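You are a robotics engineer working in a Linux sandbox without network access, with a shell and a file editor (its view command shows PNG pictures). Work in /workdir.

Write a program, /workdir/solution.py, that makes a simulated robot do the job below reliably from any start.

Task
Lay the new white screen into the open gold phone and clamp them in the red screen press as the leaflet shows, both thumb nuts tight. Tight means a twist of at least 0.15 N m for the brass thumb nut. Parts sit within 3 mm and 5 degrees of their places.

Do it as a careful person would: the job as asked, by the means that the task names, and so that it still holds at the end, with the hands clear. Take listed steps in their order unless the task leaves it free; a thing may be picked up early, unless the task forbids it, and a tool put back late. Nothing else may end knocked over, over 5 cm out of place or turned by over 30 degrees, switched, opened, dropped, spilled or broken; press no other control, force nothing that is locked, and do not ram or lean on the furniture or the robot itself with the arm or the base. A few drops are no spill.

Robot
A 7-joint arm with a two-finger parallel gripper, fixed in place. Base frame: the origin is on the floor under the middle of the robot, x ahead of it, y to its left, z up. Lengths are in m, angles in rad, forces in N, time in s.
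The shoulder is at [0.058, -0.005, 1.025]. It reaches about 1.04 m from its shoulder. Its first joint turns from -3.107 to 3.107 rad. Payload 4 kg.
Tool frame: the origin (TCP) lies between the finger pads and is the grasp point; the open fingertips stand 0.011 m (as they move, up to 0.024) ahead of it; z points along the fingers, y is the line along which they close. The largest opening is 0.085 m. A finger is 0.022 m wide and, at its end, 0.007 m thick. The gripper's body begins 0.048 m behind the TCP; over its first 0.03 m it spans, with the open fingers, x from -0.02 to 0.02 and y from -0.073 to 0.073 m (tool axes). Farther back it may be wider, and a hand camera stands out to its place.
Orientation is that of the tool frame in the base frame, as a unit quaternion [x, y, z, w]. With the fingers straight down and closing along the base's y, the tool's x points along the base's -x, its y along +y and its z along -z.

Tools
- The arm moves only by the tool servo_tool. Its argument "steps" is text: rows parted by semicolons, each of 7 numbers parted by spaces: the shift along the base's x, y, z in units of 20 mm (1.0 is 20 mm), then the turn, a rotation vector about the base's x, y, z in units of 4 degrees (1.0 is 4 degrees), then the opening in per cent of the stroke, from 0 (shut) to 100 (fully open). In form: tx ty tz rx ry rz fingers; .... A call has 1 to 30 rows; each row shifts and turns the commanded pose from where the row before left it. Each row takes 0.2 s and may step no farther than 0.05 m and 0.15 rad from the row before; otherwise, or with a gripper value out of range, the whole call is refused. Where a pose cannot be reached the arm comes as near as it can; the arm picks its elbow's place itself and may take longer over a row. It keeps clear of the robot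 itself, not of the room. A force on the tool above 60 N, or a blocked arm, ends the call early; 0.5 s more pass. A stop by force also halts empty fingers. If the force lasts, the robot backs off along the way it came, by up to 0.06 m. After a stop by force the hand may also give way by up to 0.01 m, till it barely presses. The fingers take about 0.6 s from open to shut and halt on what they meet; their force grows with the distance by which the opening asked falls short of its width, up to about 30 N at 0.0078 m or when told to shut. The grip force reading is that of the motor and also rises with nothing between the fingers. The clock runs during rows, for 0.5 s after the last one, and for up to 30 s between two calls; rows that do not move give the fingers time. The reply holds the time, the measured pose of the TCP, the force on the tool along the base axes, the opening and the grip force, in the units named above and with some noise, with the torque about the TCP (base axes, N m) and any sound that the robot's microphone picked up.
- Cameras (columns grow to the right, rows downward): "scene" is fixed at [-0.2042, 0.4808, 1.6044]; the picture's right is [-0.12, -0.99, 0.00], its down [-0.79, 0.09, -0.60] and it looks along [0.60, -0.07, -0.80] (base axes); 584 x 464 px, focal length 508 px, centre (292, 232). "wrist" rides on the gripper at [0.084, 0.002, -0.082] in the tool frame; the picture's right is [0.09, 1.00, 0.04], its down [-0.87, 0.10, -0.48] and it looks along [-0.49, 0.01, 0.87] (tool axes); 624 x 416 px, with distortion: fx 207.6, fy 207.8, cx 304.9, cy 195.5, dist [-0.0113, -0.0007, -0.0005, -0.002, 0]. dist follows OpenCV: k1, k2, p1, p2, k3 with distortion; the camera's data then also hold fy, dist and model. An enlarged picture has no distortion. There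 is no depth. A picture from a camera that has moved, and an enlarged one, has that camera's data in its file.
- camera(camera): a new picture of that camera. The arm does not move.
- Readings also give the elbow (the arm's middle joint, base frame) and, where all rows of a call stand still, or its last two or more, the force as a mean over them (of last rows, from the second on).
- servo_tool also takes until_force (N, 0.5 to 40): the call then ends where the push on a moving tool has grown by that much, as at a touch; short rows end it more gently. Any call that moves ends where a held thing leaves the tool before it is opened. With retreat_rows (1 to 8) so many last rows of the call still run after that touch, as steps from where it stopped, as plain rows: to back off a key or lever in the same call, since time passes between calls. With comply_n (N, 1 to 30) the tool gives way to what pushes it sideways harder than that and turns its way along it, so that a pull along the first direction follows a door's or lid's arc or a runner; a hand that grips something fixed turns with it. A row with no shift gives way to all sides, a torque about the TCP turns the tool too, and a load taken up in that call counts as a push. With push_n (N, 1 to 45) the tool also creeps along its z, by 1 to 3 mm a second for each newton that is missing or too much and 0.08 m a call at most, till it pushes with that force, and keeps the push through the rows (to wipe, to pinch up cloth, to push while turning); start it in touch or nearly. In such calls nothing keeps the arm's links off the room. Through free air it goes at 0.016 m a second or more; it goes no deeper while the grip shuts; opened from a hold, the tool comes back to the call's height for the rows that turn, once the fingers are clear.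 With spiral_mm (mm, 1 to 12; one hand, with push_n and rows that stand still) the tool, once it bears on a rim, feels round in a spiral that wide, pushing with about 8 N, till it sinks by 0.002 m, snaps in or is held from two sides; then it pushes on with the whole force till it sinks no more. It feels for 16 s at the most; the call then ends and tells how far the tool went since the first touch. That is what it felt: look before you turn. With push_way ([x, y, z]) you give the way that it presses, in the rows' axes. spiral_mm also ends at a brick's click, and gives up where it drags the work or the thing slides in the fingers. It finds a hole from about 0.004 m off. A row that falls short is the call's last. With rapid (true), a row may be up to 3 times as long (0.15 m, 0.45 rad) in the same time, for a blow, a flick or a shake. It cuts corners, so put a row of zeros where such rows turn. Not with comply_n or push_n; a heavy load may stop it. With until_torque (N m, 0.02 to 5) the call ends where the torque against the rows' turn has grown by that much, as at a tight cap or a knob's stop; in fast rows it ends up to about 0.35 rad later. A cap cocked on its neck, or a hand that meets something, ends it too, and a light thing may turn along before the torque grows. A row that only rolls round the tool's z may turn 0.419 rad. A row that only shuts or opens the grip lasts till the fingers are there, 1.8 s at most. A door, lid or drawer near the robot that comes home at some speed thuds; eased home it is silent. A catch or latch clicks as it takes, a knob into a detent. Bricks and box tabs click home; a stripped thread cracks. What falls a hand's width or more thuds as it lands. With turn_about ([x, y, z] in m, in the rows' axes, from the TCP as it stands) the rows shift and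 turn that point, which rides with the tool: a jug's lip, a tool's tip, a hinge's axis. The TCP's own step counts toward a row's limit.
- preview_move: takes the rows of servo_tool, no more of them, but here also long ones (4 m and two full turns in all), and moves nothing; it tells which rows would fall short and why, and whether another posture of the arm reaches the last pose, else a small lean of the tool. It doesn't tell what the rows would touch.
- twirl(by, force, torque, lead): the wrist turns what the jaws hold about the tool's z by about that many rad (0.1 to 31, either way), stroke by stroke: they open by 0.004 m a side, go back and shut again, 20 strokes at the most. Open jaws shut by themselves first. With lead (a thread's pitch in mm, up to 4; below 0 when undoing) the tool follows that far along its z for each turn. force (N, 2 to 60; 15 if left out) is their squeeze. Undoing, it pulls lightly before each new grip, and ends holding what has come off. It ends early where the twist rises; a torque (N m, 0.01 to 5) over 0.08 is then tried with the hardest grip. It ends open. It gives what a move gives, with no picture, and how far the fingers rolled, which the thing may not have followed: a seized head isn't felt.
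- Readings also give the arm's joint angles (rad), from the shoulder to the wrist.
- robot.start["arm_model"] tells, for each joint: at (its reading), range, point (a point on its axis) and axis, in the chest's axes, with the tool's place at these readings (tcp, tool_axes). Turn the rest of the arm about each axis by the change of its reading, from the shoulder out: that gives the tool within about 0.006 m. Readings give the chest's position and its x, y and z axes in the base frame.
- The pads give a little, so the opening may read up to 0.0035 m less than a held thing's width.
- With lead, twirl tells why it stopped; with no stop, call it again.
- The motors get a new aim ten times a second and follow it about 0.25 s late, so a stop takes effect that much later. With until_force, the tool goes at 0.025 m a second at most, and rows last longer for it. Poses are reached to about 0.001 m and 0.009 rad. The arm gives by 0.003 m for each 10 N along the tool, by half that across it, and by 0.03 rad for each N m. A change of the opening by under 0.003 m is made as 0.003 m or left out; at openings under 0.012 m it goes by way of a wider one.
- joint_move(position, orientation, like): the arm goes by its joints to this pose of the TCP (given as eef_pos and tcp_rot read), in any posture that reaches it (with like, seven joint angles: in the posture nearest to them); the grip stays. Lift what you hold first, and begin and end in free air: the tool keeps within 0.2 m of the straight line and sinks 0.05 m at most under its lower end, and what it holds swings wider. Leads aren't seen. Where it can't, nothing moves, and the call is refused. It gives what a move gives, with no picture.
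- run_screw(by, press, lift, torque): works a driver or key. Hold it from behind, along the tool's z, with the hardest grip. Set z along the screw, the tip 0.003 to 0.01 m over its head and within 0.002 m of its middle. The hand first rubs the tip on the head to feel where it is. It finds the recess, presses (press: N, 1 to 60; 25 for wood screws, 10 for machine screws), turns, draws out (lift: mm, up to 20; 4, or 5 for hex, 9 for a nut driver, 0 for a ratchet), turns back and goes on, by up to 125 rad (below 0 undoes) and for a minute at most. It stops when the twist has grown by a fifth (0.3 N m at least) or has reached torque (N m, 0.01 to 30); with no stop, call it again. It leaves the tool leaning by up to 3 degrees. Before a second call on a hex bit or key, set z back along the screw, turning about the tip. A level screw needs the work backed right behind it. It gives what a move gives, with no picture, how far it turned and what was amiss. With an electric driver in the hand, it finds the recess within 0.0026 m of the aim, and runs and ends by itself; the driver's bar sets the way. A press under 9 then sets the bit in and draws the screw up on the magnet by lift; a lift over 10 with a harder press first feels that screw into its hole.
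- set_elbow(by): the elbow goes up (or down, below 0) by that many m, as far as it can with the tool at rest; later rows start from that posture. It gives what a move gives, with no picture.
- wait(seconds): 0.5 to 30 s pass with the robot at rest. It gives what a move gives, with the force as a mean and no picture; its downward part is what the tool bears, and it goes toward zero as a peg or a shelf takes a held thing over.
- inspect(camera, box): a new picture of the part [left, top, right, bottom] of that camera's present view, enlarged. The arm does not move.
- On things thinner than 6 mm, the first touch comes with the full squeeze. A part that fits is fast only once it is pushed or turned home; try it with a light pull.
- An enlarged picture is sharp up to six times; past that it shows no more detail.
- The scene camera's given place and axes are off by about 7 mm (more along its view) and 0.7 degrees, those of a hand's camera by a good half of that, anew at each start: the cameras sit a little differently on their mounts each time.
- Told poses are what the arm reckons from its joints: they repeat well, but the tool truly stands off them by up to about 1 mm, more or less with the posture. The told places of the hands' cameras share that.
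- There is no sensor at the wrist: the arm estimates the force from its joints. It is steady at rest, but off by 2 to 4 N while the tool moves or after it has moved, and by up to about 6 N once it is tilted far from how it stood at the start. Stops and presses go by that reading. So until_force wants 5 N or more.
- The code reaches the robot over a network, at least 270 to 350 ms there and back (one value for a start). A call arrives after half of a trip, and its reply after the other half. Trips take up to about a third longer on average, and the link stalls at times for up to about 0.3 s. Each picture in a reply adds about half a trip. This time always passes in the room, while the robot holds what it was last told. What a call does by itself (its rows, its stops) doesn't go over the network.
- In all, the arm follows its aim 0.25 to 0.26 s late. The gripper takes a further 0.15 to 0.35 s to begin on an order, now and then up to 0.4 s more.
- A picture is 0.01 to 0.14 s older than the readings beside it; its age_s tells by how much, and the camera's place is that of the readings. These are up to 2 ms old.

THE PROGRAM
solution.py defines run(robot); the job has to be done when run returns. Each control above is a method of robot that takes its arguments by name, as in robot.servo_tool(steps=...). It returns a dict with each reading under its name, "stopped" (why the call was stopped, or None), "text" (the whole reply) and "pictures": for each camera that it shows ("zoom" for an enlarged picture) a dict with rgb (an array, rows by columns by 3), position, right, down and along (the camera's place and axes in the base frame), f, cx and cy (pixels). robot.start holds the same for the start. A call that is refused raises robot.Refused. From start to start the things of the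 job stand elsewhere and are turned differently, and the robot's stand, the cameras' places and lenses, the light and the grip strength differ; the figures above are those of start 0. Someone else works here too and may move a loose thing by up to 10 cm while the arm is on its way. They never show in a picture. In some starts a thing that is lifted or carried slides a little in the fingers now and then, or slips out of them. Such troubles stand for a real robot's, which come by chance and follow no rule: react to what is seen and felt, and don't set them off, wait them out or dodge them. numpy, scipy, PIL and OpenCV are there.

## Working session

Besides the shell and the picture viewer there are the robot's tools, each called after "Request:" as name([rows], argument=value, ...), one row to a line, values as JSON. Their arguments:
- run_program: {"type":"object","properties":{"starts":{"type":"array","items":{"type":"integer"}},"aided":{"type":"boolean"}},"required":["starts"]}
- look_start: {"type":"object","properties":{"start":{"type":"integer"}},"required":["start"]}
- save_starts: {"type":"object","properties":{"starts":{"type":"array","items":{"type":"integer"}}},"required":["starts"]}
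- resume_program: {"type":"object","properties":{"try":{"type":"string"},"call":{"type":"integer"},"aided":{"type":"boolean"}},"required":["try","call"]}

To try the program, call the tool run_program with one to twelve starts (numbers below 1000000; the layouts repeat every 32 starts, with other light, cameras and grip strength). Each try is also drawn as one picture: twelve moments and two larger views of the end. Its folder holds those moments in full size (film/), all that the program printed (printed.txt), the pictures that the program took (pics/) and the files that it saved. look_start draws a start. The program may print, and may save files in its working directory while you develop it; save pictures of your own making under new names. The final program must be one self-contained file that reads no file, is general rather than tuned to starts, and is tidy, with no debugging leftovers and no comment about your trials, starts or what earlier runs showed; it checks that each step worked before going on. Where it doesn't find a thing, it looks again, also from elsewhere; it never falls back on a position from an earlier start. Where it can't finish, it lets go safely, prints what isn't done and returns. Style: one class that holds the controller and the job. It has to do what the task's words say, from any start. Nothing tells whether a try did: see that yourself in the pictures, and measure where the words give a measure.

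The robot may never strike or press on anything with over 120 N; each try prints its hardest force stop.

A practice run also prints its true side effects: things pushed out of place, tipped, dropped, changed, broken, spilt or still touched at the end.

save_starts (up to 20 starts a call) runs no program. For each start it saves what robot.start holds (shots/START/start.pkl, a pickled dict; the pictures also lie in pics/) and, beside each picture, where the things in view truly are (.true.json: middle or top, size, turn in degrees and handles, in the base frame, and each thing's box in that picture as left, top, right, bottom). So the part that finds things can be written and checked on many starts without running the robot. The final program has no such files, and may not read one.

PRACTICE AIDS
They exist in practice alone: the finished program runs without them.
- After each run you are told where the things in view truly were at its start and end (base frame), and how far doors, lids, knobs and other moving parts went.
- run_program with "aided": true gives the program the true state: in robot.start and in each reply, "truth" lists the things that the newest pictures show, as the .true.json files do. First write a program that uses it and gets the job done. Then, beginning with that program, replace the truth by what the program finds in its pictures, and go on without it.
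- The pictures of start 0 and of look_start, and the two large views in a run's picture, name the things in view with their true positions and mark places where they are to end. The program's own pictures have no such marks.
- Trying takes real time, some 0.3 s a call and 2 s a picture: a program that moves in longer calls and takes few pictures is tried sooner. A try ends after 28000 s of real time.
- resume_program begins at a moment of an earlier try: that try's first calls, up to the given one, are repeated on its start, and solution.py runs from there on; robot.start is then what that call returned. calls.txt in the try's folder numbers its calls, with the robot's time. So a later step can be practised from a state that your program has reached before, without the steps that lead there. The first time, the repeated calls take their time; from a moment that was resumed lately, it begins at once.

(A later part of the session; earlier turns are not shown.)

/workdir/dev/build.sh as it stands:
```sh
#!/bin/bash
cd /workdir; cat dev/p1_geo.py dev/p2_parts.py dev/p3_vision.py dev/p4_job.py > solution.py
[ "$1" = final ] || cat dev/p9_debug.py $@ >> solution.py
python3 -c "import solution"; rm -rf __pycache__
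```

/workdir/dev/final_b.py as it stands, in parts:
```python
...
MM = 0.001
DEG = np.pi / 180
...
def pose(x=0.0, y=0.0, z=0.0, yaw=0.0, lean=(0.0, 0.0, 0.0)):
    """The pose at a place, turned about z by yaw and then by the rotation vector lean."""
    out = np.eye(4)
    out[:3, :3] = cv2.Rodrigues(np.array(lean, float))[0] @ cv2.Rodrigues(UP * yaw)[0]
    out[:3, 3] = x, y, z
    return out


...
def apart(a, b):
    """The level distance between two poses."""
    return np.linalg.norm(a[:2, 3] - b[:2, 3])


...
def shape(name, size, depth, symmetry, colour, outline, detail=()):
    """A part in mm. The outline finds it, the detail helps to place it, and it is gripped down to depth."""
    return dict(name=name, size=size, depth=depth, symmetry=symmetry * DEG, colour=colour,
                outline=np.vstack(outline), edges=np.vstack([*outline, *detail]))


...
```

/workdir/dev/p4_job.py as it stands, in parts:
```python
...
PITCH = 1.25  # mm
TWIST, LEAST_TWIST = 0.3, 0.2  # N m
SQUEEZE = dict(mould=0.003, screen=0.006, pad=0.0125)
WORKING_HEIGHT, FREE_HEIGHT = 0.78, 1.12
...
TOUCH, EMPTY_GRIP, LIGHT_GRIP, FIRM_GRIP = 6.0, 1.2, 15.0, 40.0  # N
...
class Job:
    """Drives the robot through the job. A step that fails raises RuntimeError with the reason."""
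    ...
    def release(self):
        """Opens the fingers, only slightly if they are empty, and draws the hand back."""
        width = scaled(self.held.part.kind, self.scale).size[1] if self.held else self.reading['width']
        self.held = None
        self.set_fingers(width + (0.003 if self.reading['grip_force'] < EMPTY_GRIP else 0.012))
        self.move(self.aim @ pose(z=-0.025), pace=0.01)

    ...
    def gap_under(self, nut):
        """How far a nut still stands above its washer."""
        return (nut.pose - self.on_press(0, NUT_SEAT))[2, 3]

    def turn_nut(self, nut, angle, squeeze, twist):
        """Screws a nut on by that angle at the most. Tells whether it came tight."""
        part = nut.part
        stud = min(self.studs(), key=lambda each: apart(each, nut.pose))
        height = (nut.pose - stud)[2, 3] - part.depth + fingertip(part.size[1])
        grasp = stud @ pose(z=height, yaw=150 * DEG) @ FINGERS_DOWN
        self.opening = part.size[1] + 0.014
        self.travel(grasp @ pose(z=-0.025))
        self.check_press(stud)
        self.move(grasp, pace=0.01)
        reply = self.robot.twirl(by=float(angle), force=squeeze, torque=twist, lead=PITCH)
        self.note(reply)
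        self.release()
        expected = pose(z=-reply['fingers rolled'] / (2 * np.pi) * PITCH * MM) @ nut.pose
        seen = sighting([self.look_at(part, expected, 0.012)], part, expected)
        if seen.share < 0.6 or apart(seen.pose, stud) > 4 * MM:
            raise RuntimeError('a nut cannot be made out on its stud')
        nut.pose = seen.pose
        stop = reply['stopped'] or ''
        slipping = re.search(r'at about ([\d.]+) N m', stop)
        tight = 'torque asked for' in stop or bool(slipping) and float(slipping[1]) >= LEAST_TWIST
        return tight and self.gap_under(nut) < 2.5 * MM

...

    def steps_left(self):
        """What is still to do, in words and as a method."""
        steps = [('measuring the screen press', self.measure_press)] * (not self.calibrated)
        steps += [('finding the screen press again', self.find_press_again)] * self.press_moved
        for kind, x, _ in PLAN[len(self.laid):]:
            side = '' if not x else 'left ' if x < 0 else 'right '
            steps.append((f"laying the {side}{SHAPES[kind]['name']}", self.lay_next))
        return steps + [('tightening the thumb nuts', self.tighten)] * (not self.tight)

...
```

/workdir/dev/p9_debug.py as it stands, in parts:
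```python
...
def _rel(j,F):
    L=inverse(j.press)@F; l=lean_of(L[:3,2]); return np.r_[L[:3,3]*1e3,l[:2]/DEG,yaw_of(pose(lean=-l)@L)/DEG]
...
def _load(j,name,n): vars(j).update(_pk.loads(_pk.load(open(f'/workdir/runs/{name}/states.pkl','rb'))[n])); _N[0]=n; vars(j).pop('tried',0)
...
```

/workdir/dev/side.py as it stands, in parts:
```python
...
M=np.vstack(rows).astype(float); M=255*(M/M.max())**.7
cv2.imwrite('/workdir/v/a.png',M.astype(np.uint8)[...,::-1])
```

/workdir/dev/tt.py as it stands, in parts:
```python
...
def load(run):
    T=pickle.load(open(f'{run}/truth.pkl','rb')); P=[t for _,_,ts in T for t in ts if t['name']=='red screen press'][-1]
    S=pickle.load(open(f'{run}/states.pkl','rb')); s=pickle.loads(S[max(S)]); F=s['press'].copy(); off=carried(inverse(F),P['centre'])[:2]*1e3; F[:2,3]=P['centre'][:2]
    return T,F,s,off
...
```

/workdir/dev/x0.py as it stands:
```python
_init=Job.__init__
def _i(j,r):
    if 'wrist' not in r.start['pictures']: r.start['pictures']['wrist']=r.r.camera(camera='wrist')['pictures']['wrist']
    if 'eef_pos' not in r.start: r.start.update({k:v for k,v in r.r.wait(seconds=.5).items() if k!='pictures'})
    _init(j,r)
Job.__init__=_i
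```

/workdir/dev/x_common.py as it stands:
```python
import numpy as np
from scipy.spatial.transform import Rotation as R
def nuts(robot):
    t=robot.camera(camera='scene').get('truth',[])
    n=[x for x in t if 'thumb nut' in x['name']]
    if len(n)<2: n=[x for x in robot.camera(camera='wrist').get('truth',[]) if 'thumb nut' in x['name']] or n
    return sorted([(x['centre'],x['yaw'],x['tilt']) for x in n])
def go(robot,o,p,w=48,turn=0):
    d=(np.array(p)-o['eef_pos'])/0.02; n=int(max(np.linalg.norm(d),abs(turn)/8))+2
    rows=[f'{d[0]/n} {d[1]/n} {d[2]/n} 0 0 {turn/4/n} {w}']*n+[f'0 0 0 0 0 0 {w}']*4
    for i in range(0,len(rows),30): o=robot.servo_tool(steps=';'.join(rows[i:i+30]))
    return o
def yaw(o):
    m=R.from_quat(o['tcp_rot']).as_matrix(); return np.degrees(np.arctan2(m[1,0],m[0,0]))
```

Request:
resume_program(try="060_start152", call=350, aided=true)

```text
start 152: the program ran to its end; ended at 1595 s after 111 calls; force stops 0; side effects: none; picture: runs/069_start152/film.png
truly, at the start (base frame, m): green silicone mould middle [0.235, 0.524, 0.77], turned 50.0 degrees; open gold phone middle [0.468, 0.326, 0.769], turned 70.0 degrees; new white screen middle [0.105, 0.634, 0.767], turned 52.0 degrees; blue foam pad middle [0.166, 0.588, 0.77], turned -121.0 degrees; silver pressure plate middle [0.532, 0.278, 0.769], turned -103.0 degrees; yellow cross bar middle [0.332, 0.367, 0.77], turned 139.0 degrees; white washer middle [0.603, 0.261, 0.768], turned -31.0 degrees; white washer middle [0.635, 0.232, 0.768], turned -63.0 degrees; brass thumb nut middle [0.617, 0.349, 0.76], turned 10.0 degrees; brass thumb nut middle [0.633, 0.129, 0.76], turned 19.0 degrees; water bottle cap middle [0.767, 0.299, 0.92], turned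 -77.0 degrees
truly, at the end (base frame, m): green silicone mould middle [0.383, 0.446, 0.777], turned 146.0 degrees; open gold phone middle [0.382, 0.446, 0.782], turned -34.0 degrees; blue foam pad middle [0.382, 0.447, 0.79], turned -35.0 degrees; silver pressure plate middle [0.382, 0.447, 0.797], turned -35.0 degrees; yellow cross bar middle [0.383, 0.446, 0.804], turned 146.0 degrees; white washer middle [0.316, 0.491, 0.81], turned -65.0 degrees; brass thumb nut middle [0.316, 0.492, 0.819], turned 153.0 degrees; brass thumb nut middle [0.45, 0.401, 0.819], turned 164.0 degrees; red screen press middle [0.383, 0.446, 0.795], turned -34.0 degrees; long black board middle [0.351, 0.426, 0.759], turned -40.0 degrees; leaflet middle [0.447, 0.593, 0.885], turned -40.0 degrees; screen cloth middle [0.703, 0.419, 0.754], its own corners [[0.596, 0.409, 0.754], [0.71, 0.316, 0.754], [0.806, 0.428, 0.754], [0.691, 0.521, 0.754]], 100% lying open; water bottle cap middle [0.767, 0.299, 0.92], turned -77.0 degrees; water bottle middle [0.767, 0.299, 0.839], turned -77.0 degrees; ultrasonic bath lid middle [0.856, 0.523, 0.864], turned to -0.0 degrees (shut 0.0, open 105.0)
truly, parts that move: warming plate switch turns from -14 (shut) to 14 (open) degrees: -14 at the start, -14 to -14 on the way, -14 at the end; warming plate dial turns from 0 (shut) to 180 (open) degrees: 45.3 at the start, 45.3 to 45.3 on the way, 45.3 at the end; tester contact lid turns from 0 (shut) to 105 (open) degrees: -0 at the start, -0 to -0 on the way, -0 at the end; ultrasonic bath lid turns from 0 (shut) to 105 (open) degrees: -0 at the start, -0 to -0 on the way, -0 at the end
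0 1 -2.496 2  [-132.0, -147.0]
0 0.05 0.017 2 t the wrist rose to the torque asked for [-139.0, -147.0]
0 0.1 0.0 2 t the wrist rose to the torque asked for [-140.0, -147.0]
0 0.15 0.017 2 t the wrist rose to the torque asked for [-140.0, -147.0]
0 0.2 0.035 2 t the wrist rose to the torque asked for [-142.0, -147.0]
0 0.3 0.384 2 t the wrist rose to the torque asked for [-166.0, -147.0]
0 0.4 1.239 3 t the wrist rose to the torque asked for [117.0, -147.0]
0 0.5 3.142 2  [46.0, -132.0]
0 0.7 3.142 4  [21.0, -62.0]
1 1 -2.496 3  [21.0, 141.0]
1 0.05 0.314 2 t the wrist rose to the torque asked for [28.0, 153.0]
1 0.1 2.251 4 t the wrist rose to the torque asked for [116.0, 53.0]
1 0.15 2.461 3 t the wrist rose to the torque asked for [146.0, -56.0]
1 0.2 0.384 2 t the wrist rose to the torque asked for [147.0, -73.0]
1 0.3 1.239 3 t the wrist rose to the torque asked for [147.0, -122.0]
1 0.4 3.142 2  [147.0, 140.0]
1 0.5 0.0 0 the grip shut on nothing [152.0, 163.0]
1 0.7 0.0 0 the jaws are shut, and hold nothing [153.0, 164.0]
```

```bash
cd /workdir && cp dev/final_b.py solution.py; cat > dev/mont.py <<'E'
import sys,cv2,numpy as np
run,cols=sys.argv[1],int(sys.argv[2]); W=1800//cols; H=W*2//3; T=[]
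for n in sys.argv[3:]:
    im=cv2.imread(f'/workdir/runs/{run}/pics/{n}_zoom.png'); s=min(W/im.shape[1],H/im.shape[0])
    im=cv2.resize(im,None,fx=s,fy=s,interpolation=cv2.INTER_AREA)[:H,:W]; t=np.zeros((H,W,3),np.uint8); t[:im.shape[0],:im.shape[1]]=im
    cv2.putText(t,n,(4,22),0,.7,(0,255,255),2); T.append(t)
T+=[0*T[0]]*(-len(T)%cols)
cv2.imwrite('/workdir/v/a.png',np.vstack([np.hstack(T[i:i+cols]) for i in range(0,len(T),cols)]))
E
python dev/mont.py 059_start152 3 069 100 132 153 188 192
```

```text
(no output)
```

View /workdir/v/a.png

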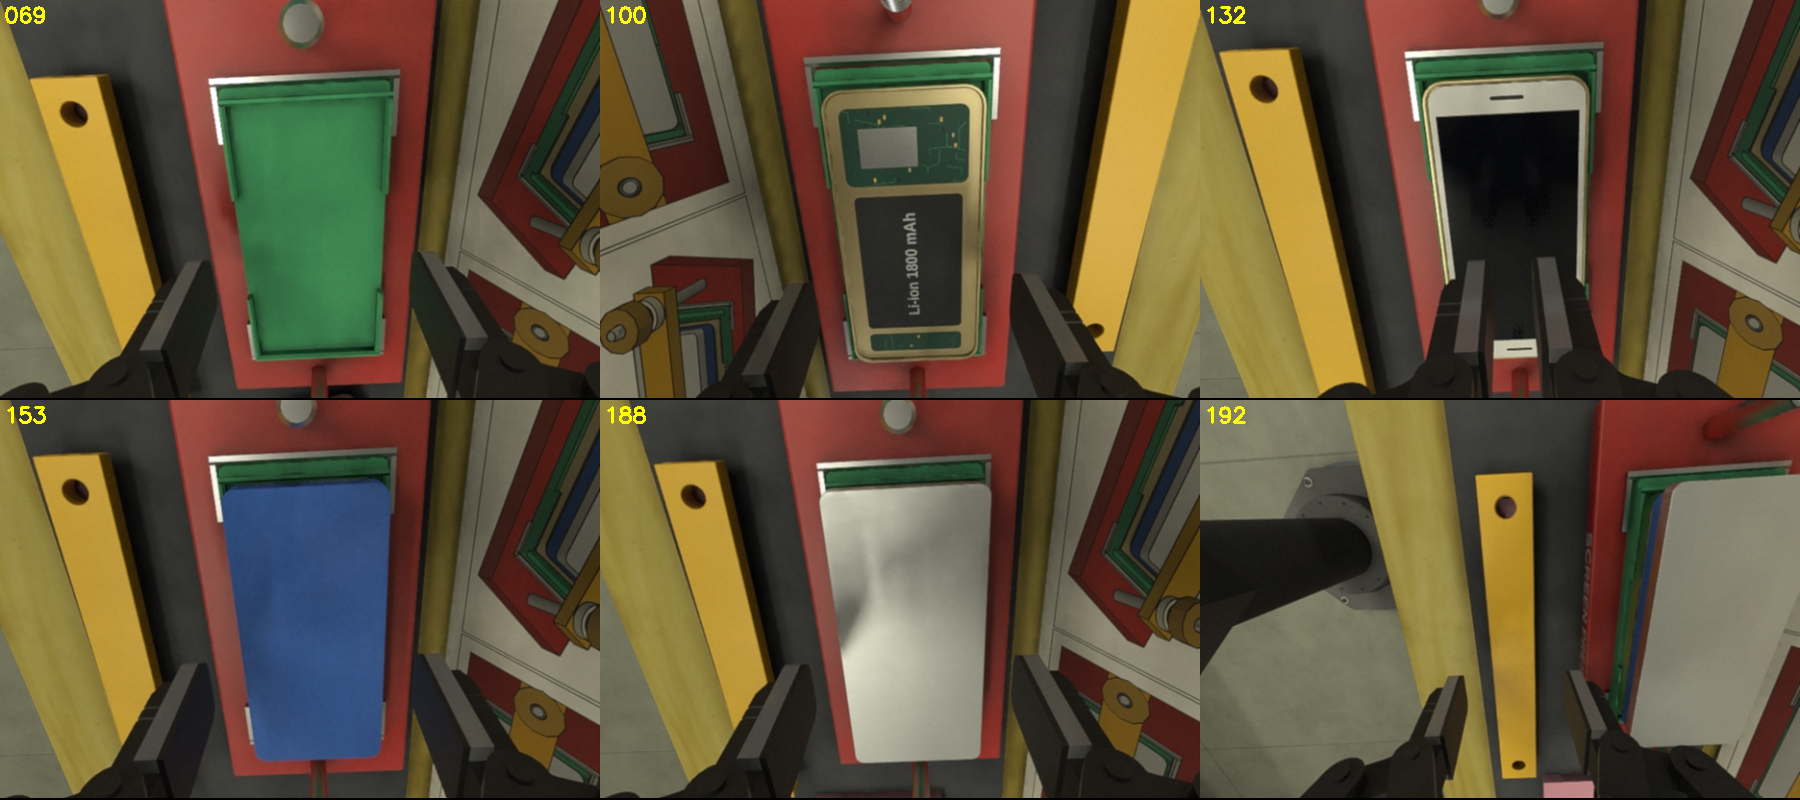

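```bash
cd /workdir && cat > dev/x_tw5.py <<'E'
import pickle
def run(robot):
    o=robot.start; z=o['eef_pos'][2]; D=[]
    o=go(robot,o,o['eef_pos']); o=go(robot,o,[*o['eef_pos'][:2],z+.1])
    def A(): return [y for p,y,_ in nuts(robot)]
    for k,c in enumerate(([0.3070,0.4997],[0.4298,0.3938])):
        for w in (0,48):
            o=go(robot,o,[*c,z+.04],turn=-50-yaw(o)); o=go(robot,o,[*c,z]); o=go(robot,o,o['eef_pos'],w); a=0
            for step,n in ((3,60),(-3,70),(3,10)):
                for i in range(n):
                    o=robot.servo_tool(steps=f'0 0 {step/360*1.25/20} 0 0 {step/4} {w}'); a+=step
                    D.append(dict(k=k,w=w,step=step,a=a,M=o['moment'],F=o['wrist_force'],yaw=yaw(o),width=o['width'],g=o['grip_force'],A=A() if w==0 and i%10==9 else None))
            print(k,w,[(d['a'],*d['A']) for d in D if d['k']==k and d['w']==w and d['A']])
            o=go(robot,o,o['eef_pos']); o=go(robot,o,[*o['eef_pos'][:2],z+.04])
    pickle.dump(D,open('tw.pkl','wb'))
E
cat dev/x_common.py dev/x_tw5.py > solution.py; grep -A1 'twirl' runs/060_start152/dbg.txt | grep twirl | tail -2 | cut -c1-220
```

```text
      .343 twirl {'by': 3.141592653589793, 'force': 40.0, 'torque': 0.3, 'lead': 1.25} t1079.5 p[429.7 393.9 844.2] F[-0.7, 0.5, 0.5] M[0.09, -0.43, 0.25] w40.8 g0.0 j7 [0.611, 0.771, -0.363, 1.449, 0.312, 0.97, 0.672]
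      .350 twirl {'by': 3.141592653589793, 'force': 40.0, 'torque': 0.3, 'lead': 1.25} t1103.3 p[307.1 500.6 843.6] F[-1.8, 0.5, -1.4] M[-0.09, -0.41, -0.01] w40.8 g0.1 j7 [0.944, 0.806, -0.307, 1.358, 0.258, 1.019, 0.23
```

Request:
resume_program(try="060_start152", call=350, aided=true)

```text
start 152: the program ran to its end; ended at 1773 s after 610 calls; force stops 0; side effects: none; picture: runs/070_start152/film.png
truly, at the start (base frame, m): green silicone mould middle [0.235, 0.524, 0.77], turned 50.0 degrees; open gold phone middle [0.468, 0.326, 0.769], turned 70.0 degrees; new white screen middle [0.105, 0.634, 0.767], turned 52.0 degrees; blue foam pad middle [0.166, 0.588, 0.77], turned -121.0 degrees; silver pressure plate middle [0.532, 0.278, 0.769], turned -103.0 degrees; yellow cross bar middle [0.332, 0.367, 0.77], turned 139.0 degrees; white washer middle [0.603, 0.261, 0.768], turned -31.0 degrees; white washer middle [0.635, 0.232, 0.768], turned -63.0 degrees; brass thumb nut middle [0.617, 0.349, 0.76], turned 10.0 degrees; brass thumb nut middle [0.633, 0.129, 0.76], turned 19.0 degrees; water bottle cap middle [0.767, 0.299, 0.92], turned -77.0 degrees
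truly, at the end (base frame, m): green silicone mould middle [0.369, 0.446, 0.777], turned 139.0 degrees; open gold phone middle [0.369, 0.446, 0.782], turned -41.0 degrees; blue foam pad middle [0.368, 0.447, 0.79], turned -41.0 degrees; silver pressure plate middle [0.369, 0.447, 0.797], turned -41.0 degrees; yellow cross bar middle [0.369, 0.446, 0.804], turned 139.0 degrees; white washer middle [0.43, 0.393, 0.81], turned -28.0 degrees; white washer middle [0.308, 0.5, 0.81], turned -71.0 degrees; brass thumb nut middle [0.307, 0.499, 0.82], turned -140.0 degrees; brass thumb nut middle [0.43, 0.393, 0.819], turned -164.0 degrees; red screen press middle [0.369, 0.446, 0.795], turned -41.0 degrees; long black board middle [0.351, 0.425, 0.759], turned -40.0 degrees; leaflet middle [0.447, 0.593, 0.885], turned -40.0 degrees; screen cloth middle [0.703, 0.419, 0.754], its own corners [[0.596, 0.409, 0.754], [0.71, 0.316, 0.754], [0.806, 0.428, 0.754], [0.691, 0.521, 0.754]], 100% lying open; water bottle cap middle [0.767, 0.299, 0.92], turned -77.0 degrees; water bottle middle [0.767, 0.299, 0.839], turned -77.0 degrees; battery tester middle [0.515, 0.818, 0.789], turned -30.0 degrees
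truly, parts that move: warming plate switch turns from -14 (shut) to 14 (open) degrees: -14 at the start, -14 to -14 on the way, -14 at the end; warming plate dial turns from 0 (shut) to 180 (open) degrees: 45.3 at the start, 45.3 to 45.3 on the way, 45.3 at the end; tester contact lid turns from 0 (shut) to 105 (open) degrees: -0 at the start, -0 to -0 on the way, -0 at the end; ultrasonic bath lid turns from 0 (shut) to 105 (open) degrees: -0 at the start, -0 to -0 on the way, -0 at the end
0 0 [(30, 136.0, -147.0), (60, 166.0, -147.0), (90, -164.0, -147.0), (120, -134.0, -147.0), (150, -103.0, -147.0), (180, -73.0, -147.0), (150, -102.0, -147.0), (120, -132.0, -147.0), (90, -161.0, -147.0), (60, 169.0, -147.0), (30, 140.0, -147.0), (0, 110.0, -147.0), (-30, 81.0, -146.0), (0, 106.0, -142.0)]
0 48 []
1 0 [(30, 106.0, -133.0), (60, 118.0, -103.0), (90, 148.0, -73.0), (120, 175.0, -43.0), (150, -167.0, -13.0), (180, -155.0, 17.0), (150, -147.0, -13.0), (120, -141.0, -43.0), (90, -140.0, -73.0), (60, -140.0, -102.0), (30, -140.0, -132.0), (0, -140.0, -161.0), (-30, -140.0, 170.0), (0, -140.0, -164.0)]
1 48 []
```

```bash
cd /workdir && cp dev/final_b.py solution.py; cat > dev/twp.py <<'E'
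import pickle,sys,glob,numpy as np,cv2
D=pickle.load(open(glob.glob(f'/workdir/runs/{sys.argv[1]}_*/tw.pkl')[0],'rb'))
im=np.full((500,1400,3),255,np.uint8)
for k in (0,1):
    X=lambda a:int(700*k+40+(180-a)*2.4); Y=lambda m:int(250-m*300)
    for m in np.arange(-.8,.81,.2): cv2.line(im,(X(180),Y(m)),(X(-90),Y(m)),(220,220,220)); cv2.putText(im,f'{m:.1f}',(700*k,Y(m)),0,.4,(0,0,0))
    for a in range(-90,181,30): cv2.putText(im,str(a),(X(a),495),0,.4,(0,0,0))
    for w in (0,48):
        E=[d for d in D if d['k']==k and d['w']==w]
        for p,q in zip(E,E[1:]):
            col=((0,0,255) if q['step']<0 else (255,0,0)) if w==0 else ((160,160,255) if q['step']<0 else (255,190,160))
            cv2.line(im,(X(p['a']),Y(p['M'][2])),(X(q['a']),Y(q['M'][2])),col,2 if w==0 else 1)
cv2.imwrite('/workdir/v/a.png',im)
E
python dev/twp.py 070
```

```text
(no output)
```

View /workdir/v/a.png

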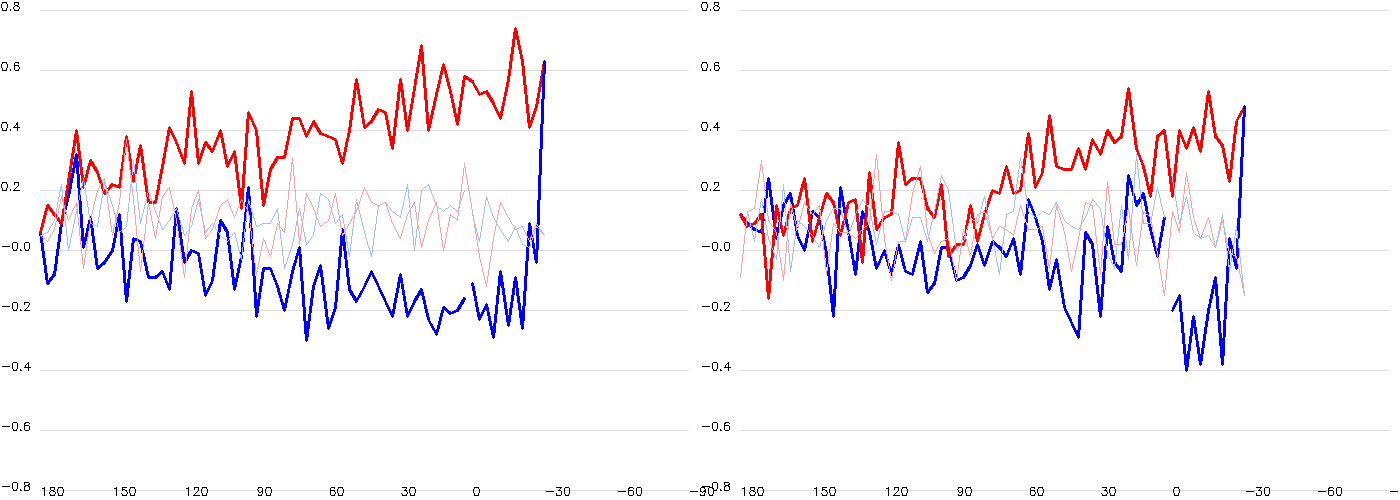

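```bash
cd /workdir && python - <<'E'
p='dev/p4_job.py'; s=open(p).read()
a="TWIST, LEAST_TWIST = 0.3, 0.2  # N m\n"
assert a in s
s=s.replace(a,"TWISTS, LEAST_TWIST = (0.1, 0.15, 0.2, 0.25, 0.3), 0.2  # N m\n")
a='''"""Screws a nut on by that angle at the most. Tells whether it came tight."""'''
assert a in s
s=s.replace(a,'''"""Screws a nut on by that angle at the most. Tells whether it is down and has reached the twist."""''')
i=s.index("        tight = 'torque asked for' in stop"); k=s.index("    def steps_left")
s=s[:i]+'''        reached = 'torque asked for' in stop or bool(slipping) and float(slipping[1]) >= twist
        return reached and self.gap_under(nut) < 2.5 * MM

    def draw_up(self, twist, rounds):
        """Gives the nuts a quarter turn each, the nearer first, till they reach the twist. Tells whether both have."""
        slack = sorted(self.laid[-2:], key=lambda nut: apart(nut.pose, self.tool))
        for _ in range(rounds):
            slack = [nut for nut in slack if not self.turn_nut(nut, np.pi / 2, FIRM_GRIP, twist)]
        return not slack

    def tighten(self):
        """Runs both nuts down and raises their twist in small steps, as they hold only on a level bar."""
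        for nut in self.laid[:-3:-1] * 5:
            turns = (self.gap_under(nut) / MM - 0.8) / PITCH
            if turns > 0.5:
                self.turn_nut(nut, min(2 * np.pi * turns, 16), LIGHT_GRIP, TWISTS[0])
        # The steps beyond the least twist are a reserve, at which weak fingers may slip round the nut.
        for twist in TWISTS:
            if twist > LEAST_TWIST:
                self.draw_up(twist, 1)
            elif not self.draw_up(twist, 8):
                raise RuntimeError('they do not come tight')
        self.tight = all(self.draw_up(LEAST_TWIST, 1) for _ in range(2))
        if not self.tight:
            raise RuntimeError('one has come loose again')

'''+s[k:]
open(p,'w').write(s)
E
cat > dev/x_t.py <<'E'
import os
_tn0=Job.turn_nut; _OUT=[]
def _tn1(j,nut,angle,sq,tw):
    o=_tn0(j,nut,angle,sq,tw)
    t=[x for x in _TR[-1][2] if 'thumb nut' in x['name'] and np.linalg.norm(np.array(x['centre'][:2])-nut.pose[:2,3])<.02]
    _OUT.append(f"{'LR'[int(_rel(j,nut.pose)[0]>0)]}{tw}{'+' if o else '-'}{int(t[0]['yaw']) if t else '?'}".replace('--','-m').replace('+-','+m'))
    return o
Job.turn_nut=_tn1
_run0=Job.run
def _x(j):
    p=np.array(j.reading['eef_pos'][:2]); best=None
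    for name,n in _CASES:
        S=_pk.load(open(f'/workdir/runs/{name}/states.pkl','rb')); s=_pk.loads(S[n]); d=abs(s['lens']['f']-j.lens['f'])+abs(s['lens']['cx']-j.lens['cx'])
        if best is None or d<best[0]: best=d,name,n
    keep={a:getattr(j,a) for a in ('attempts','not_there','homes','expected')}
    _load(j,*best[1:]); vars(j).update(keep); j.aim=j.tool; j.opening=j.reading['width']; j.tight=False; j.release()
    _run0(j); print(best[1],*_OUT)
Job.run=_x
E
for r in 047_start109 049_start118 053_start125 053_start126 053_start132 060_start152; do echo $r $(grep -m1 -- '-- tighten' runs/$r/dbg.txt); done
echo "_CASES=[('060_start152',354)]" > dev/x_c.py; dev/build.sh dev/x0.py dev/x_c.py dev/x_t.py; grep -n "TWIST" dev/p4_job.py
```

```text
047_start109 [255] -- tighten
049_start118 [249] -- tighten
053_start125 [259] -- tighten
053_start126 [247] -- tighten
053_start132 [274] -- tighten
060_start152 [257] -- tighten
11:TWISTS, LEAST_TWIST = (0.1, 0.15, 0.2, 0.25, 0.3), 0.2  # N m
943:                self.turn_nut(nut, min(2 * np.pi * turns, 16), LIGHT_GRIP, TWISTS[0])
945:        for twist in TWISTS:
946:            if twist > LEAST_TWIST:
950:        self.tight = all(self.draw_up(LEAST_TWIST, 1) for _ in range(2))
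```

Request:
resume_program(try="059_start152", call=393, aided=true)

```text
start 152: the program ran to its end; ended at 1824 s after 183 calls; force stops 0; side effects: none; picture: runs/071_start152/film.png
truly, at the start (base frame, m): green silicone mould middle [0.235, 0.524, 0.77], turned 50.0 degrees; open gold phone middle [0.468, 0.326, 0.769], turned 70.0 degrees; new white screen middle [0.105, 0.634, 0.767], turned 52.0 degrees; blue foam pad middle [0.166, 0.588, 0.77], turned -121.0 degrees; silver pressure plate middle [0.532, 0.278, 0.769], turned -103.0 degrees; yellow cross bar middle [0.332, 0.367, 0.77], turned 139.0 degrees; white washer middle [0.603, 0.261, 0.768], turned -31.0 degrees; white washer middle [0.635, 0.232, 0.768], turned -63.0 degrees; brass thumb nut middle [0.617, 0.349, 0.76], turned 10.0 degrees; brass thumb nut middle [0.633, 0.129, 0.76], turned 19.0 degrees; water bottle cap middle [0.767, 0.299, 0.92], turned -77.0 degrees
truly, at the end (base frame, m): green silicone mould middle [0.368, 0.448, 0.777], turned 139.0 degrees; open gold phone middle [0.369, 0.448, 0.782], turned -41.0 degrees; blue foam pad middle [0.368, 0.448, 0.79], turned -42.0 degrees; silver pressure plate middle [0.369, 0.448, 0.797], turned -41.0 degrees; yellow cross bar middle [0.369, 0.447, 0.804], turned 139.0 degrees; white washer middle [0.306, 0.501, 0.81], turned -38.0 degrees; white washer middle [0.429, 0.394, 0.81], turned -37.0 degrees; brass thumb nut middle [0.307, 0.5, 0.819], turned 122.0 degrees; brass thumb nut middle [0.43, 0.394, 0.82], turned -106.0 degrees; red screen press middle [0.368, 0.447, 0.795], turned -41.0 degrees; long black board middle [0.35, 0.425, 0.759], turned -40.0 degrees; leaflet middle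 [0.447, 0.593, 0.885], turned -40.0 degrees; screen cloth middle [0.703, 0.419, 0.754], its own corners [[0.596, 0.409, 0.754], [0.71, 0.316, 0.754], [0.806, 0.428, 0.754], [0.691, 0.521, 0.754]], 100% lying open; water bottle cap middle [0.767, 0.299, 0.92], turned -77.0 degrees; water bottle middle [0.767, 0.299, 0.839], turned -77.0 degrees
truly, parts that move: UV lamp start key slides from 0 (shut) to 1 (open) mm: -0 at the start, -0 to -0 on the way, -0 at the end; ultrasonic bath lid turns from 0 (shut) to 105 (open) degrees: -0 at the start, -0 to -0 on the way, -0 at the end; warming plate dial turns from 0 (shut) to 180 (open) degrees: 45.3 at the start, 45.3 to 45.3 on the way, 45.3 at the end; warming plate switch turns from -14 (shut) to 14 (open) degrees: -14 at the start, -14 to -14 on the way, -14 at the end
Trouble in tightening the thumb nuts: they do not come tight.
Done: all parts are in the press and both nuts are tight.
060_start152 L0.1+35 R0.1-67 R0.1-64 R0.1-66 R0.1-116 R0.1-m175 R0.1-m126 R0.1-149 R0.1-89 R0.1-35 L0.1+166 R0.1-m48 R0.1+m74 R0.15+m105 L0.15+160 L0.2+160 R0.2+m106 R0.25+m106 L0.25+156 L0.3+148 R0.3+m106 R0.2+m106 L0.2+123 L0.2+122 R0.2+m106
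```

```bash
cd /workdir && python - <<'E'
p='dev/p4_job.py'; s=open(p).read()
i=s.index("    def draw_up"); k=s.index("    def steps_left")
s=s[:i]+'''    def slack(self, nuts, angle, twist):
        """Those of the nuts that can be turned by the whole angle without reaching the twist."""
        nearest_first = sorted(nuts, key=lambda nut: apart(nut.pose, self.tool))
        return [nut for nut in nearest_first if not self.turn_nut(nut, angle, FIRM_GRIP, twist)]

    def draw_up(self, nuts, twist):
        """Gives the nuts quarter turns until one reaches the twist, and then lets the other catch up."""
        for _ in range(7):
            nuts = self.slack(nuts, np.pi / 2 if len(nuts) == 2 else 2 * np.pi, twist)
        if nuts:
            raise RuntimeError('they do not come tight')

    def tighten(self):
        """Runs both nuts down and raises their twist in small steps, so that the bar stays level."""
        nuts = self.laid[-2:]
        for nut in nuts[::-1] * 5:
            turns = (self.gap_under(nut) / MM - 0.8) / PITCH
            if turns > 0.5:
                self.turn_nut(nut, min(2 * np.pi * turns, 16), LIGHT_GRIP, TWISTS[0])
        for twist in TWISTS:
            self.draw_up(nuts, twist)
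        # Weak fingers may slip round a nut before they reach the reserve.
        for twist in RESERVE_TWISTS:
            self.slack(nuts, np.pi / 2, twist)
        if any(self.slack(nuts, 40 * DEG, TWISTS[-1]) for _ in range(2)):
            raise RuntimeError('one has come loose again')
        self.tight = True

'''+s[k:]
s=s.replace("TWISTS, LEAST_TWIST = (0.1, 0.15, 0.2, 0.25, 0.3), 0.2  # N m","TWISTS, RESERVE_TWISTS = (0.1, 0.15, 0.2), (0.25, 0.3)  # N m")
open(p,'w').write(s)
p='dev/x_t.py'; s=open(p).read()
i=s.index("    _OUT.append"); k=s.index("    return o")
s=s[:i]+'''    _OUT.append(f"{'LR'[int(_rel(j,nut.pose)[0]>0)]}{int(tw*100)}{'!' if o else ':'}{int(t[0]['yaw'])%360 if t else '?'}")
'''+s[k:]
open(p,'w').write(s)
E
echo "_CASES=[('060_start152',354),('047_start109',255),('049_start118',249),('053_start125',259),('053_start126',247),('053_start132',274)]" > dev/x_c.py; dev/build.sh dev/x0.py dev/x_c.py dev/x_t.py
```

```text
(no output)
```

Request:
resume_program(try="059_start152", call=393, aided=true)

```text
start 152: the program ran to its end; ended at 1625 s after 111 calls; force stops 0; side effects: none; picture: runs/072_start152/film.png
truly, at the start (base frame, m): green silicone mould middle [0.235, 0.524, 0.77], turned 50.0 degrees; open gold phone middle [0.468, 0.326, 0.769], turned 70.0 degrees; new white screen middle [0.105, 0.634, 0.767], turned 52.0 degrees; blue foam pad middle [0.166, 0.588, 0.77], turned -121.0 degrees; silver pressure plate middle [0.532, 0.278, 0.769], turned -103.0 degrees; yellow cross bar middle [0.332, 0.367, 0.77], turned 139.0 degrees; white washer middle [0.603, 0.261, 0.768], turned -31.0 degrees; white washer middle [0.635, 0.232, 0.768], turned -63.0 degrees; brass thumb nut middle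 [0.617, 0.349, 0.76], turned 10.0 degrees; brass thumb nut middle [0.633, 0.129, 0.76], turned 19.0 degrees; water bottle cap middle [0.767, 0.299, 0.92], turned -77.0 degrees
truly, at the end (base frame, m): green silicone mould middle [0.369, 0.447, 0.777], turned 139.0 degrees; open gold phone middle [0.369, 0.447, 0.782], turned -41.0 degrees; blue foam pad middle [0.369, 0.448, 0.79], turned -42.0 degrees; silver pressure plate middle [0.369, 0.447, 0.797], turned -41.0 degrees; yellow cross bar middle [0.369, 0.447, 0.804], turned 139.0 degrees; white washer middle [0.306, 0.5, 0.81], turned -35.0 degrees; white washer middle [0.429, 0.394, 0.81], turned -25.0 degrees; brass thumb nut middle [0.307, 0.5, 0.819], turned 173.0 degrees; brass thumb nut middle [0.43, 0.394, 0.82], turned -155.0 degrees; red screen press middle [0.368, 0.447, 0.795], turned -41.0 degrees; long black board middle [0.351, 0.425, 0.759], turned -40.0 degrees; leaflet middle [0.447, 0.593, 0.885], turned -40.0 degrees; screen cloth middle [0.703, 0.419, 0.754], its own corners [[0.596, 0.409, 0.754], [0.71, 0.316, 0.754], [0.806, 0.428, 0.754], [0.691, 0.521, 0.754]], 100% lying open; water bottle cap middle [0.767, 0.299, 0.92], turned -77.0 degrees; water bottle middle [0.767, 0.299, 0.839], turned -77.0 degrees
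truly, parts that move: warming plate switch turns from -14 (shut) to 14 (open) degrees: -14 at the start, -14 to -14 on the way, -14 at the end; warming plate dial turns from 0 (shut) to 180 (open) degrees: 45.3 at the start, 45.3 to 45.3 on the way, 45.3 at the end
Done: all parts are in the press and both nuts are tight.
060_start152 L10!29 R10:55 R10!266 R15!248 L15!207 L20!196 R20!232 R25!205 L25!178 L30!174 R30!204 R20!205 L20!174 L20!173 R20!205
```

Request:
resume_program(try="053_start126", call=247, aided=true)

```text
start 126: the program ran to its end; ended at 1339 s after 178 calls; force stops 0; side effects: none; picture: runs/073_start126/film.png
truly, at the start (base frame, m): green silicone mould middle [0.368, 0.498, 0.787], turned 41.0 degrees; open gold phone middle [0.317, 0.572, 0.785], turned -145.0 degrees; new white screen middle [0.255, 0.628, 0.783], turned -151.0 degrees; blue foam pad middle [0.626, 0.178, 0.786], turned -134.0 degrees; silver pressure plate middle [0.576, 0.259, 0.785], turned 33.0 degrees; yellow cross bar middle [0.422, 0.353, 0.786], turned -51.0 degrees; white washer middle [0.698, 0.174, 0.784], turned -44.0 degrees; white washer middle [0.726, 0.141, 0.784], turned 128.0 degrees; brass thumb nut middle [0.717, 0.28, 0.776], turned 80.0 degrees; brass thumb nut middle [0.736, 0.173, 0.782], turned 19.0 degrees; long black board middle [0.47, 0.381, 0.775], turned -49.0 degrees; red screen press middle [0.491, 0.399, 0.814], turned -49.0 degrees; water bottle cap middle [0.874, 0.182, 0.936], turned -93.0 degrees; leaflet middle [0.59, 0.532, 0.902], turned -49.0 degrees
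truly, at the end (base frame, m): green silicone mould middle [0.492, 0.399, 0.794], turned 131.0 degrees; open gold phone middle [0.491, 0.399, 0.799], turned -49.0 degrees; blue foam pad middle [0.492, 0.399, 0.808], turned -49.0 degrees; silver pressure plate middle [0.492, 0.399, 0.815], turned -49.0 degrees; yellow cross bar middle [0.491, 0.399, 0.823], turned -49.0 degrees; white washer middle [0.434, 0.464, 0.829], turned -32.0 degrees; white washer middle [0.548, 0.334, 0.829], turned 124.0 degrees; brass thumb nut middle [0.435, 0.464, 0.839], turned -134.0 degrees; brass thumb nut middle [0.548, 0.334, 0.839], turned 126.0 degrees; red screen press middle [0.491, 0.399, 0.814], turned -49.0 degrees; long black board middle [0.47, 0.381, 0.775], turned -49.0 degrees; leaflet middle [0.59, 0.532, 0.902], turned -49.0 degrees; screen cloth middle [0.818, 0.322, 0.77], its own corners [[0.71, 0.328, 0.77], [0.81, 0.219, 0.77], [0.921, 0.315, 0.77], [0.821, 0.424, 0.77]], 100% lying open; water bottle cap middle [0.874, 0.182, 0.936], turned -93.0 degrees; water bottle middle [0.874, 0.182, 0.855], turned -93.0 degrees; UV curing lamp middle [0.863, 0.58, 0.821], turned -48.0 degrees
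truly, parts that move: warming plate switch turns from -14 (shut) to 14 (open) degrees: -14 at the start, -14 to -14 on the way, -14 at the end; ultrasonic bath start key slides from 0 (shut) to 1 (open) mm: -0 at the start, -0 to -0 on the way, -0 at the end; ultrasonic bath lid turns from 0 (shut) to 105 (open) degrees: -0 at the start, -0 to -0 on the way, -0 at the end; warming plate dial turns from 0 (shut) to 180 (open) degrees: 78.4 at the start, 78.4 to 78.4 on the way, 78.4 at the end
Done: all parts are in the press and both nuts are tight.
053_start126 R10:220 L10:310 R10:16 L10:107 R10:14 L10:129 L10:33 R10:284 R10:194 L10:303 L10!249 R10!201 R15!197 L15!247 L20!242 R20!194 R25!179 L25!239 L30!231 R30:126 R20!126 L20!228 L20!226 R20!126
```

Request:
resume_program(try="047_start109", call=255, aided=true)

```text
start 109: the program ran to its end; ended at 1395 s after 192 calls; force stops 0; side effects: none; picture: runs/074_start109/film.png
truly, at the start (base frame, m): green silicone mould middle [0.387, 0.486, 0.772], turned 39.0 degrees; open gold phone middle [0.628, 0.193, 0.77], turned 62.0 degrees; new white screen middle [0.286, 0.615, 0.768], turned -145.0 degrees; blue foam pad middle [0.562, 0.262, 0.771], turned 31.0 degrees; silver pressure plate middle [0.33, 0.551, 0.77], turned -154.0 degrees; yellow cross bar middle [0.426, 0.341, 0.771], turned 140.0 degrees; white washer middle [0.693, 0.165, 0.769], turned -49.0 degrees; white washer middle [0.718, 0.131, 0.769], turned 120.0 degrees; brass thumb nut middle [0.697, -0.002, 0.761], turned 141.0 degrees; brass thumb nut middle [0.824, 0.139, 0.761], turned -90.0 degrees; red screen press middle [0.503, 0.387, 0.794], turned -51.0 degrees; long black board middle [0.481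, 0.37, 0.761], turned -51.0 degrees; leaflet middle [0.607, 0.516, 0.887], turned -51.0 degrees
truly, at the end (base frame, m): green silicone mould middle [0.502, 0.387, 0.778], turned 128.0 degrees; open gold phone middle [0.502, 0.387, 0.782], turned -52.0 degrees; blue foam pad middle [0.502, 0.387, 0.79], turned -52.0 degrees; silver pressure plate middle [0.502, 0.387, 0.796], turned 128.0 degrees; yellow cross bar middle [0.502, 0.387, 0.802], turned 128.0 degrees; white washer middle [0.454, 0.446, 0.808], turned -51.0 degrees; white washer middle [0.549, 0.328, 0.808], turned 136.0 degrees; brass thumb nut middle [0.55, 0.327, 0.817], turned -48.0 degrees; brass thumb nut middle [0.455, 0.447, 0.817], turned 70.0 degrees; red screen press middle [0.502, 0.387, 0.794], turned -51.0 degrees; long black board middle [0.481, 0.37, 0.761], turned -51.0 degrees; leaflet middle [0.607, 0.516, 0.887], turned -51.0 degrees; screen cloth middle [0.826, 0.298, 0.755], its own corners [[0.719, 0.307, 0.755], [0.814, 0.195, 0.755], [0.929, 0.287, 0.755], [0.833, 0.4, 0.755]], 100% lying open; water bottle middle [0.942, 0.229, 0.84], turned -72.0 degrees; UV curing lamp middle [0.88, 0.569, 0.803], turned -38.0 degrees
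truly, parts that move: ultrasonic bath start key slides from 0 (shut) to 1 (open) mm: -0 at the start, -0 to -0 on the way, -0 at the end; tester contact lid turns from 0 (shut) to 105 (open) degrees: -0 at the start, -0 to -0 on the way, -0 at the end; ultrasonic bath lid turns from 0 (shut) to 105 (open) degrees: -0 at the start, -0 to -0 on the way, -0 at the end
Done: all parts are in the press and both nuts are tight.
047_start109 R10:308 L10:105 R10:105 L10:285 L10:49 L10:319 R10:15 R10:285 L10:229 L10:138 R10:196 R10:106 L10!81 R10!85 R15!0 L15!75 L20!71 R20!352 R25:314 L25:71 L30:70 R30:313 R20!312 L20!70 L20!70 R20!312
```

```bash
cd /workdir && cp dev/final_b.py solution.py
```

```text
(no output)
```

```bash
cd /workdir && dev/build.sh final && cp solution.py dev/final_c.py && diff dev/final_b.py solution.py | grep -c '^[<>]'; awk 'length>120' solution.py | wc -l; python -m pyflakes solution.py 2>&1 | head -3; grep -n "TWIST" solution.py | cut -c1-110; stat -c '%y %n' dev/final_b.py runs/059_start{144,145,150,157}/film.png runs/060_start152/film.png runs/07[234]*/film.png | cut -c12-19,36-
```

```text
41
0
python3.13: No module named pyflakes
523:TWISTS, RESERVE_TWISTS = (0.1, 0.15, 0.2), (0.25, 0.3)  # N m
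1461:                self.turn_nut(nut, min(2 * np.pi * turns, 16), LIGHT_GRIP, TWISTS[0])
1462:        for twist in TWISTS:
1465:        for twist in RESERVE_TWISTS:
1467:        if any(self.slack(nuts, 40 * DEG, TWISTS[-1]) for _ in range(2)):
06:33:55 dev/final_b.py
00:00:00 runs/059_start144/film.png
00:00:00 runs/059_start145/film.png
00:00:00 runs/059_start150/film.png
00:00:00 runs/059_start157/film.png
00:00:00 runs/060_start152/film.png
00:00:00 runs/072_start152/film.png
00:00:00 runs/073_start126/film.png
00:00:00 runs/074_start109/film.png
```

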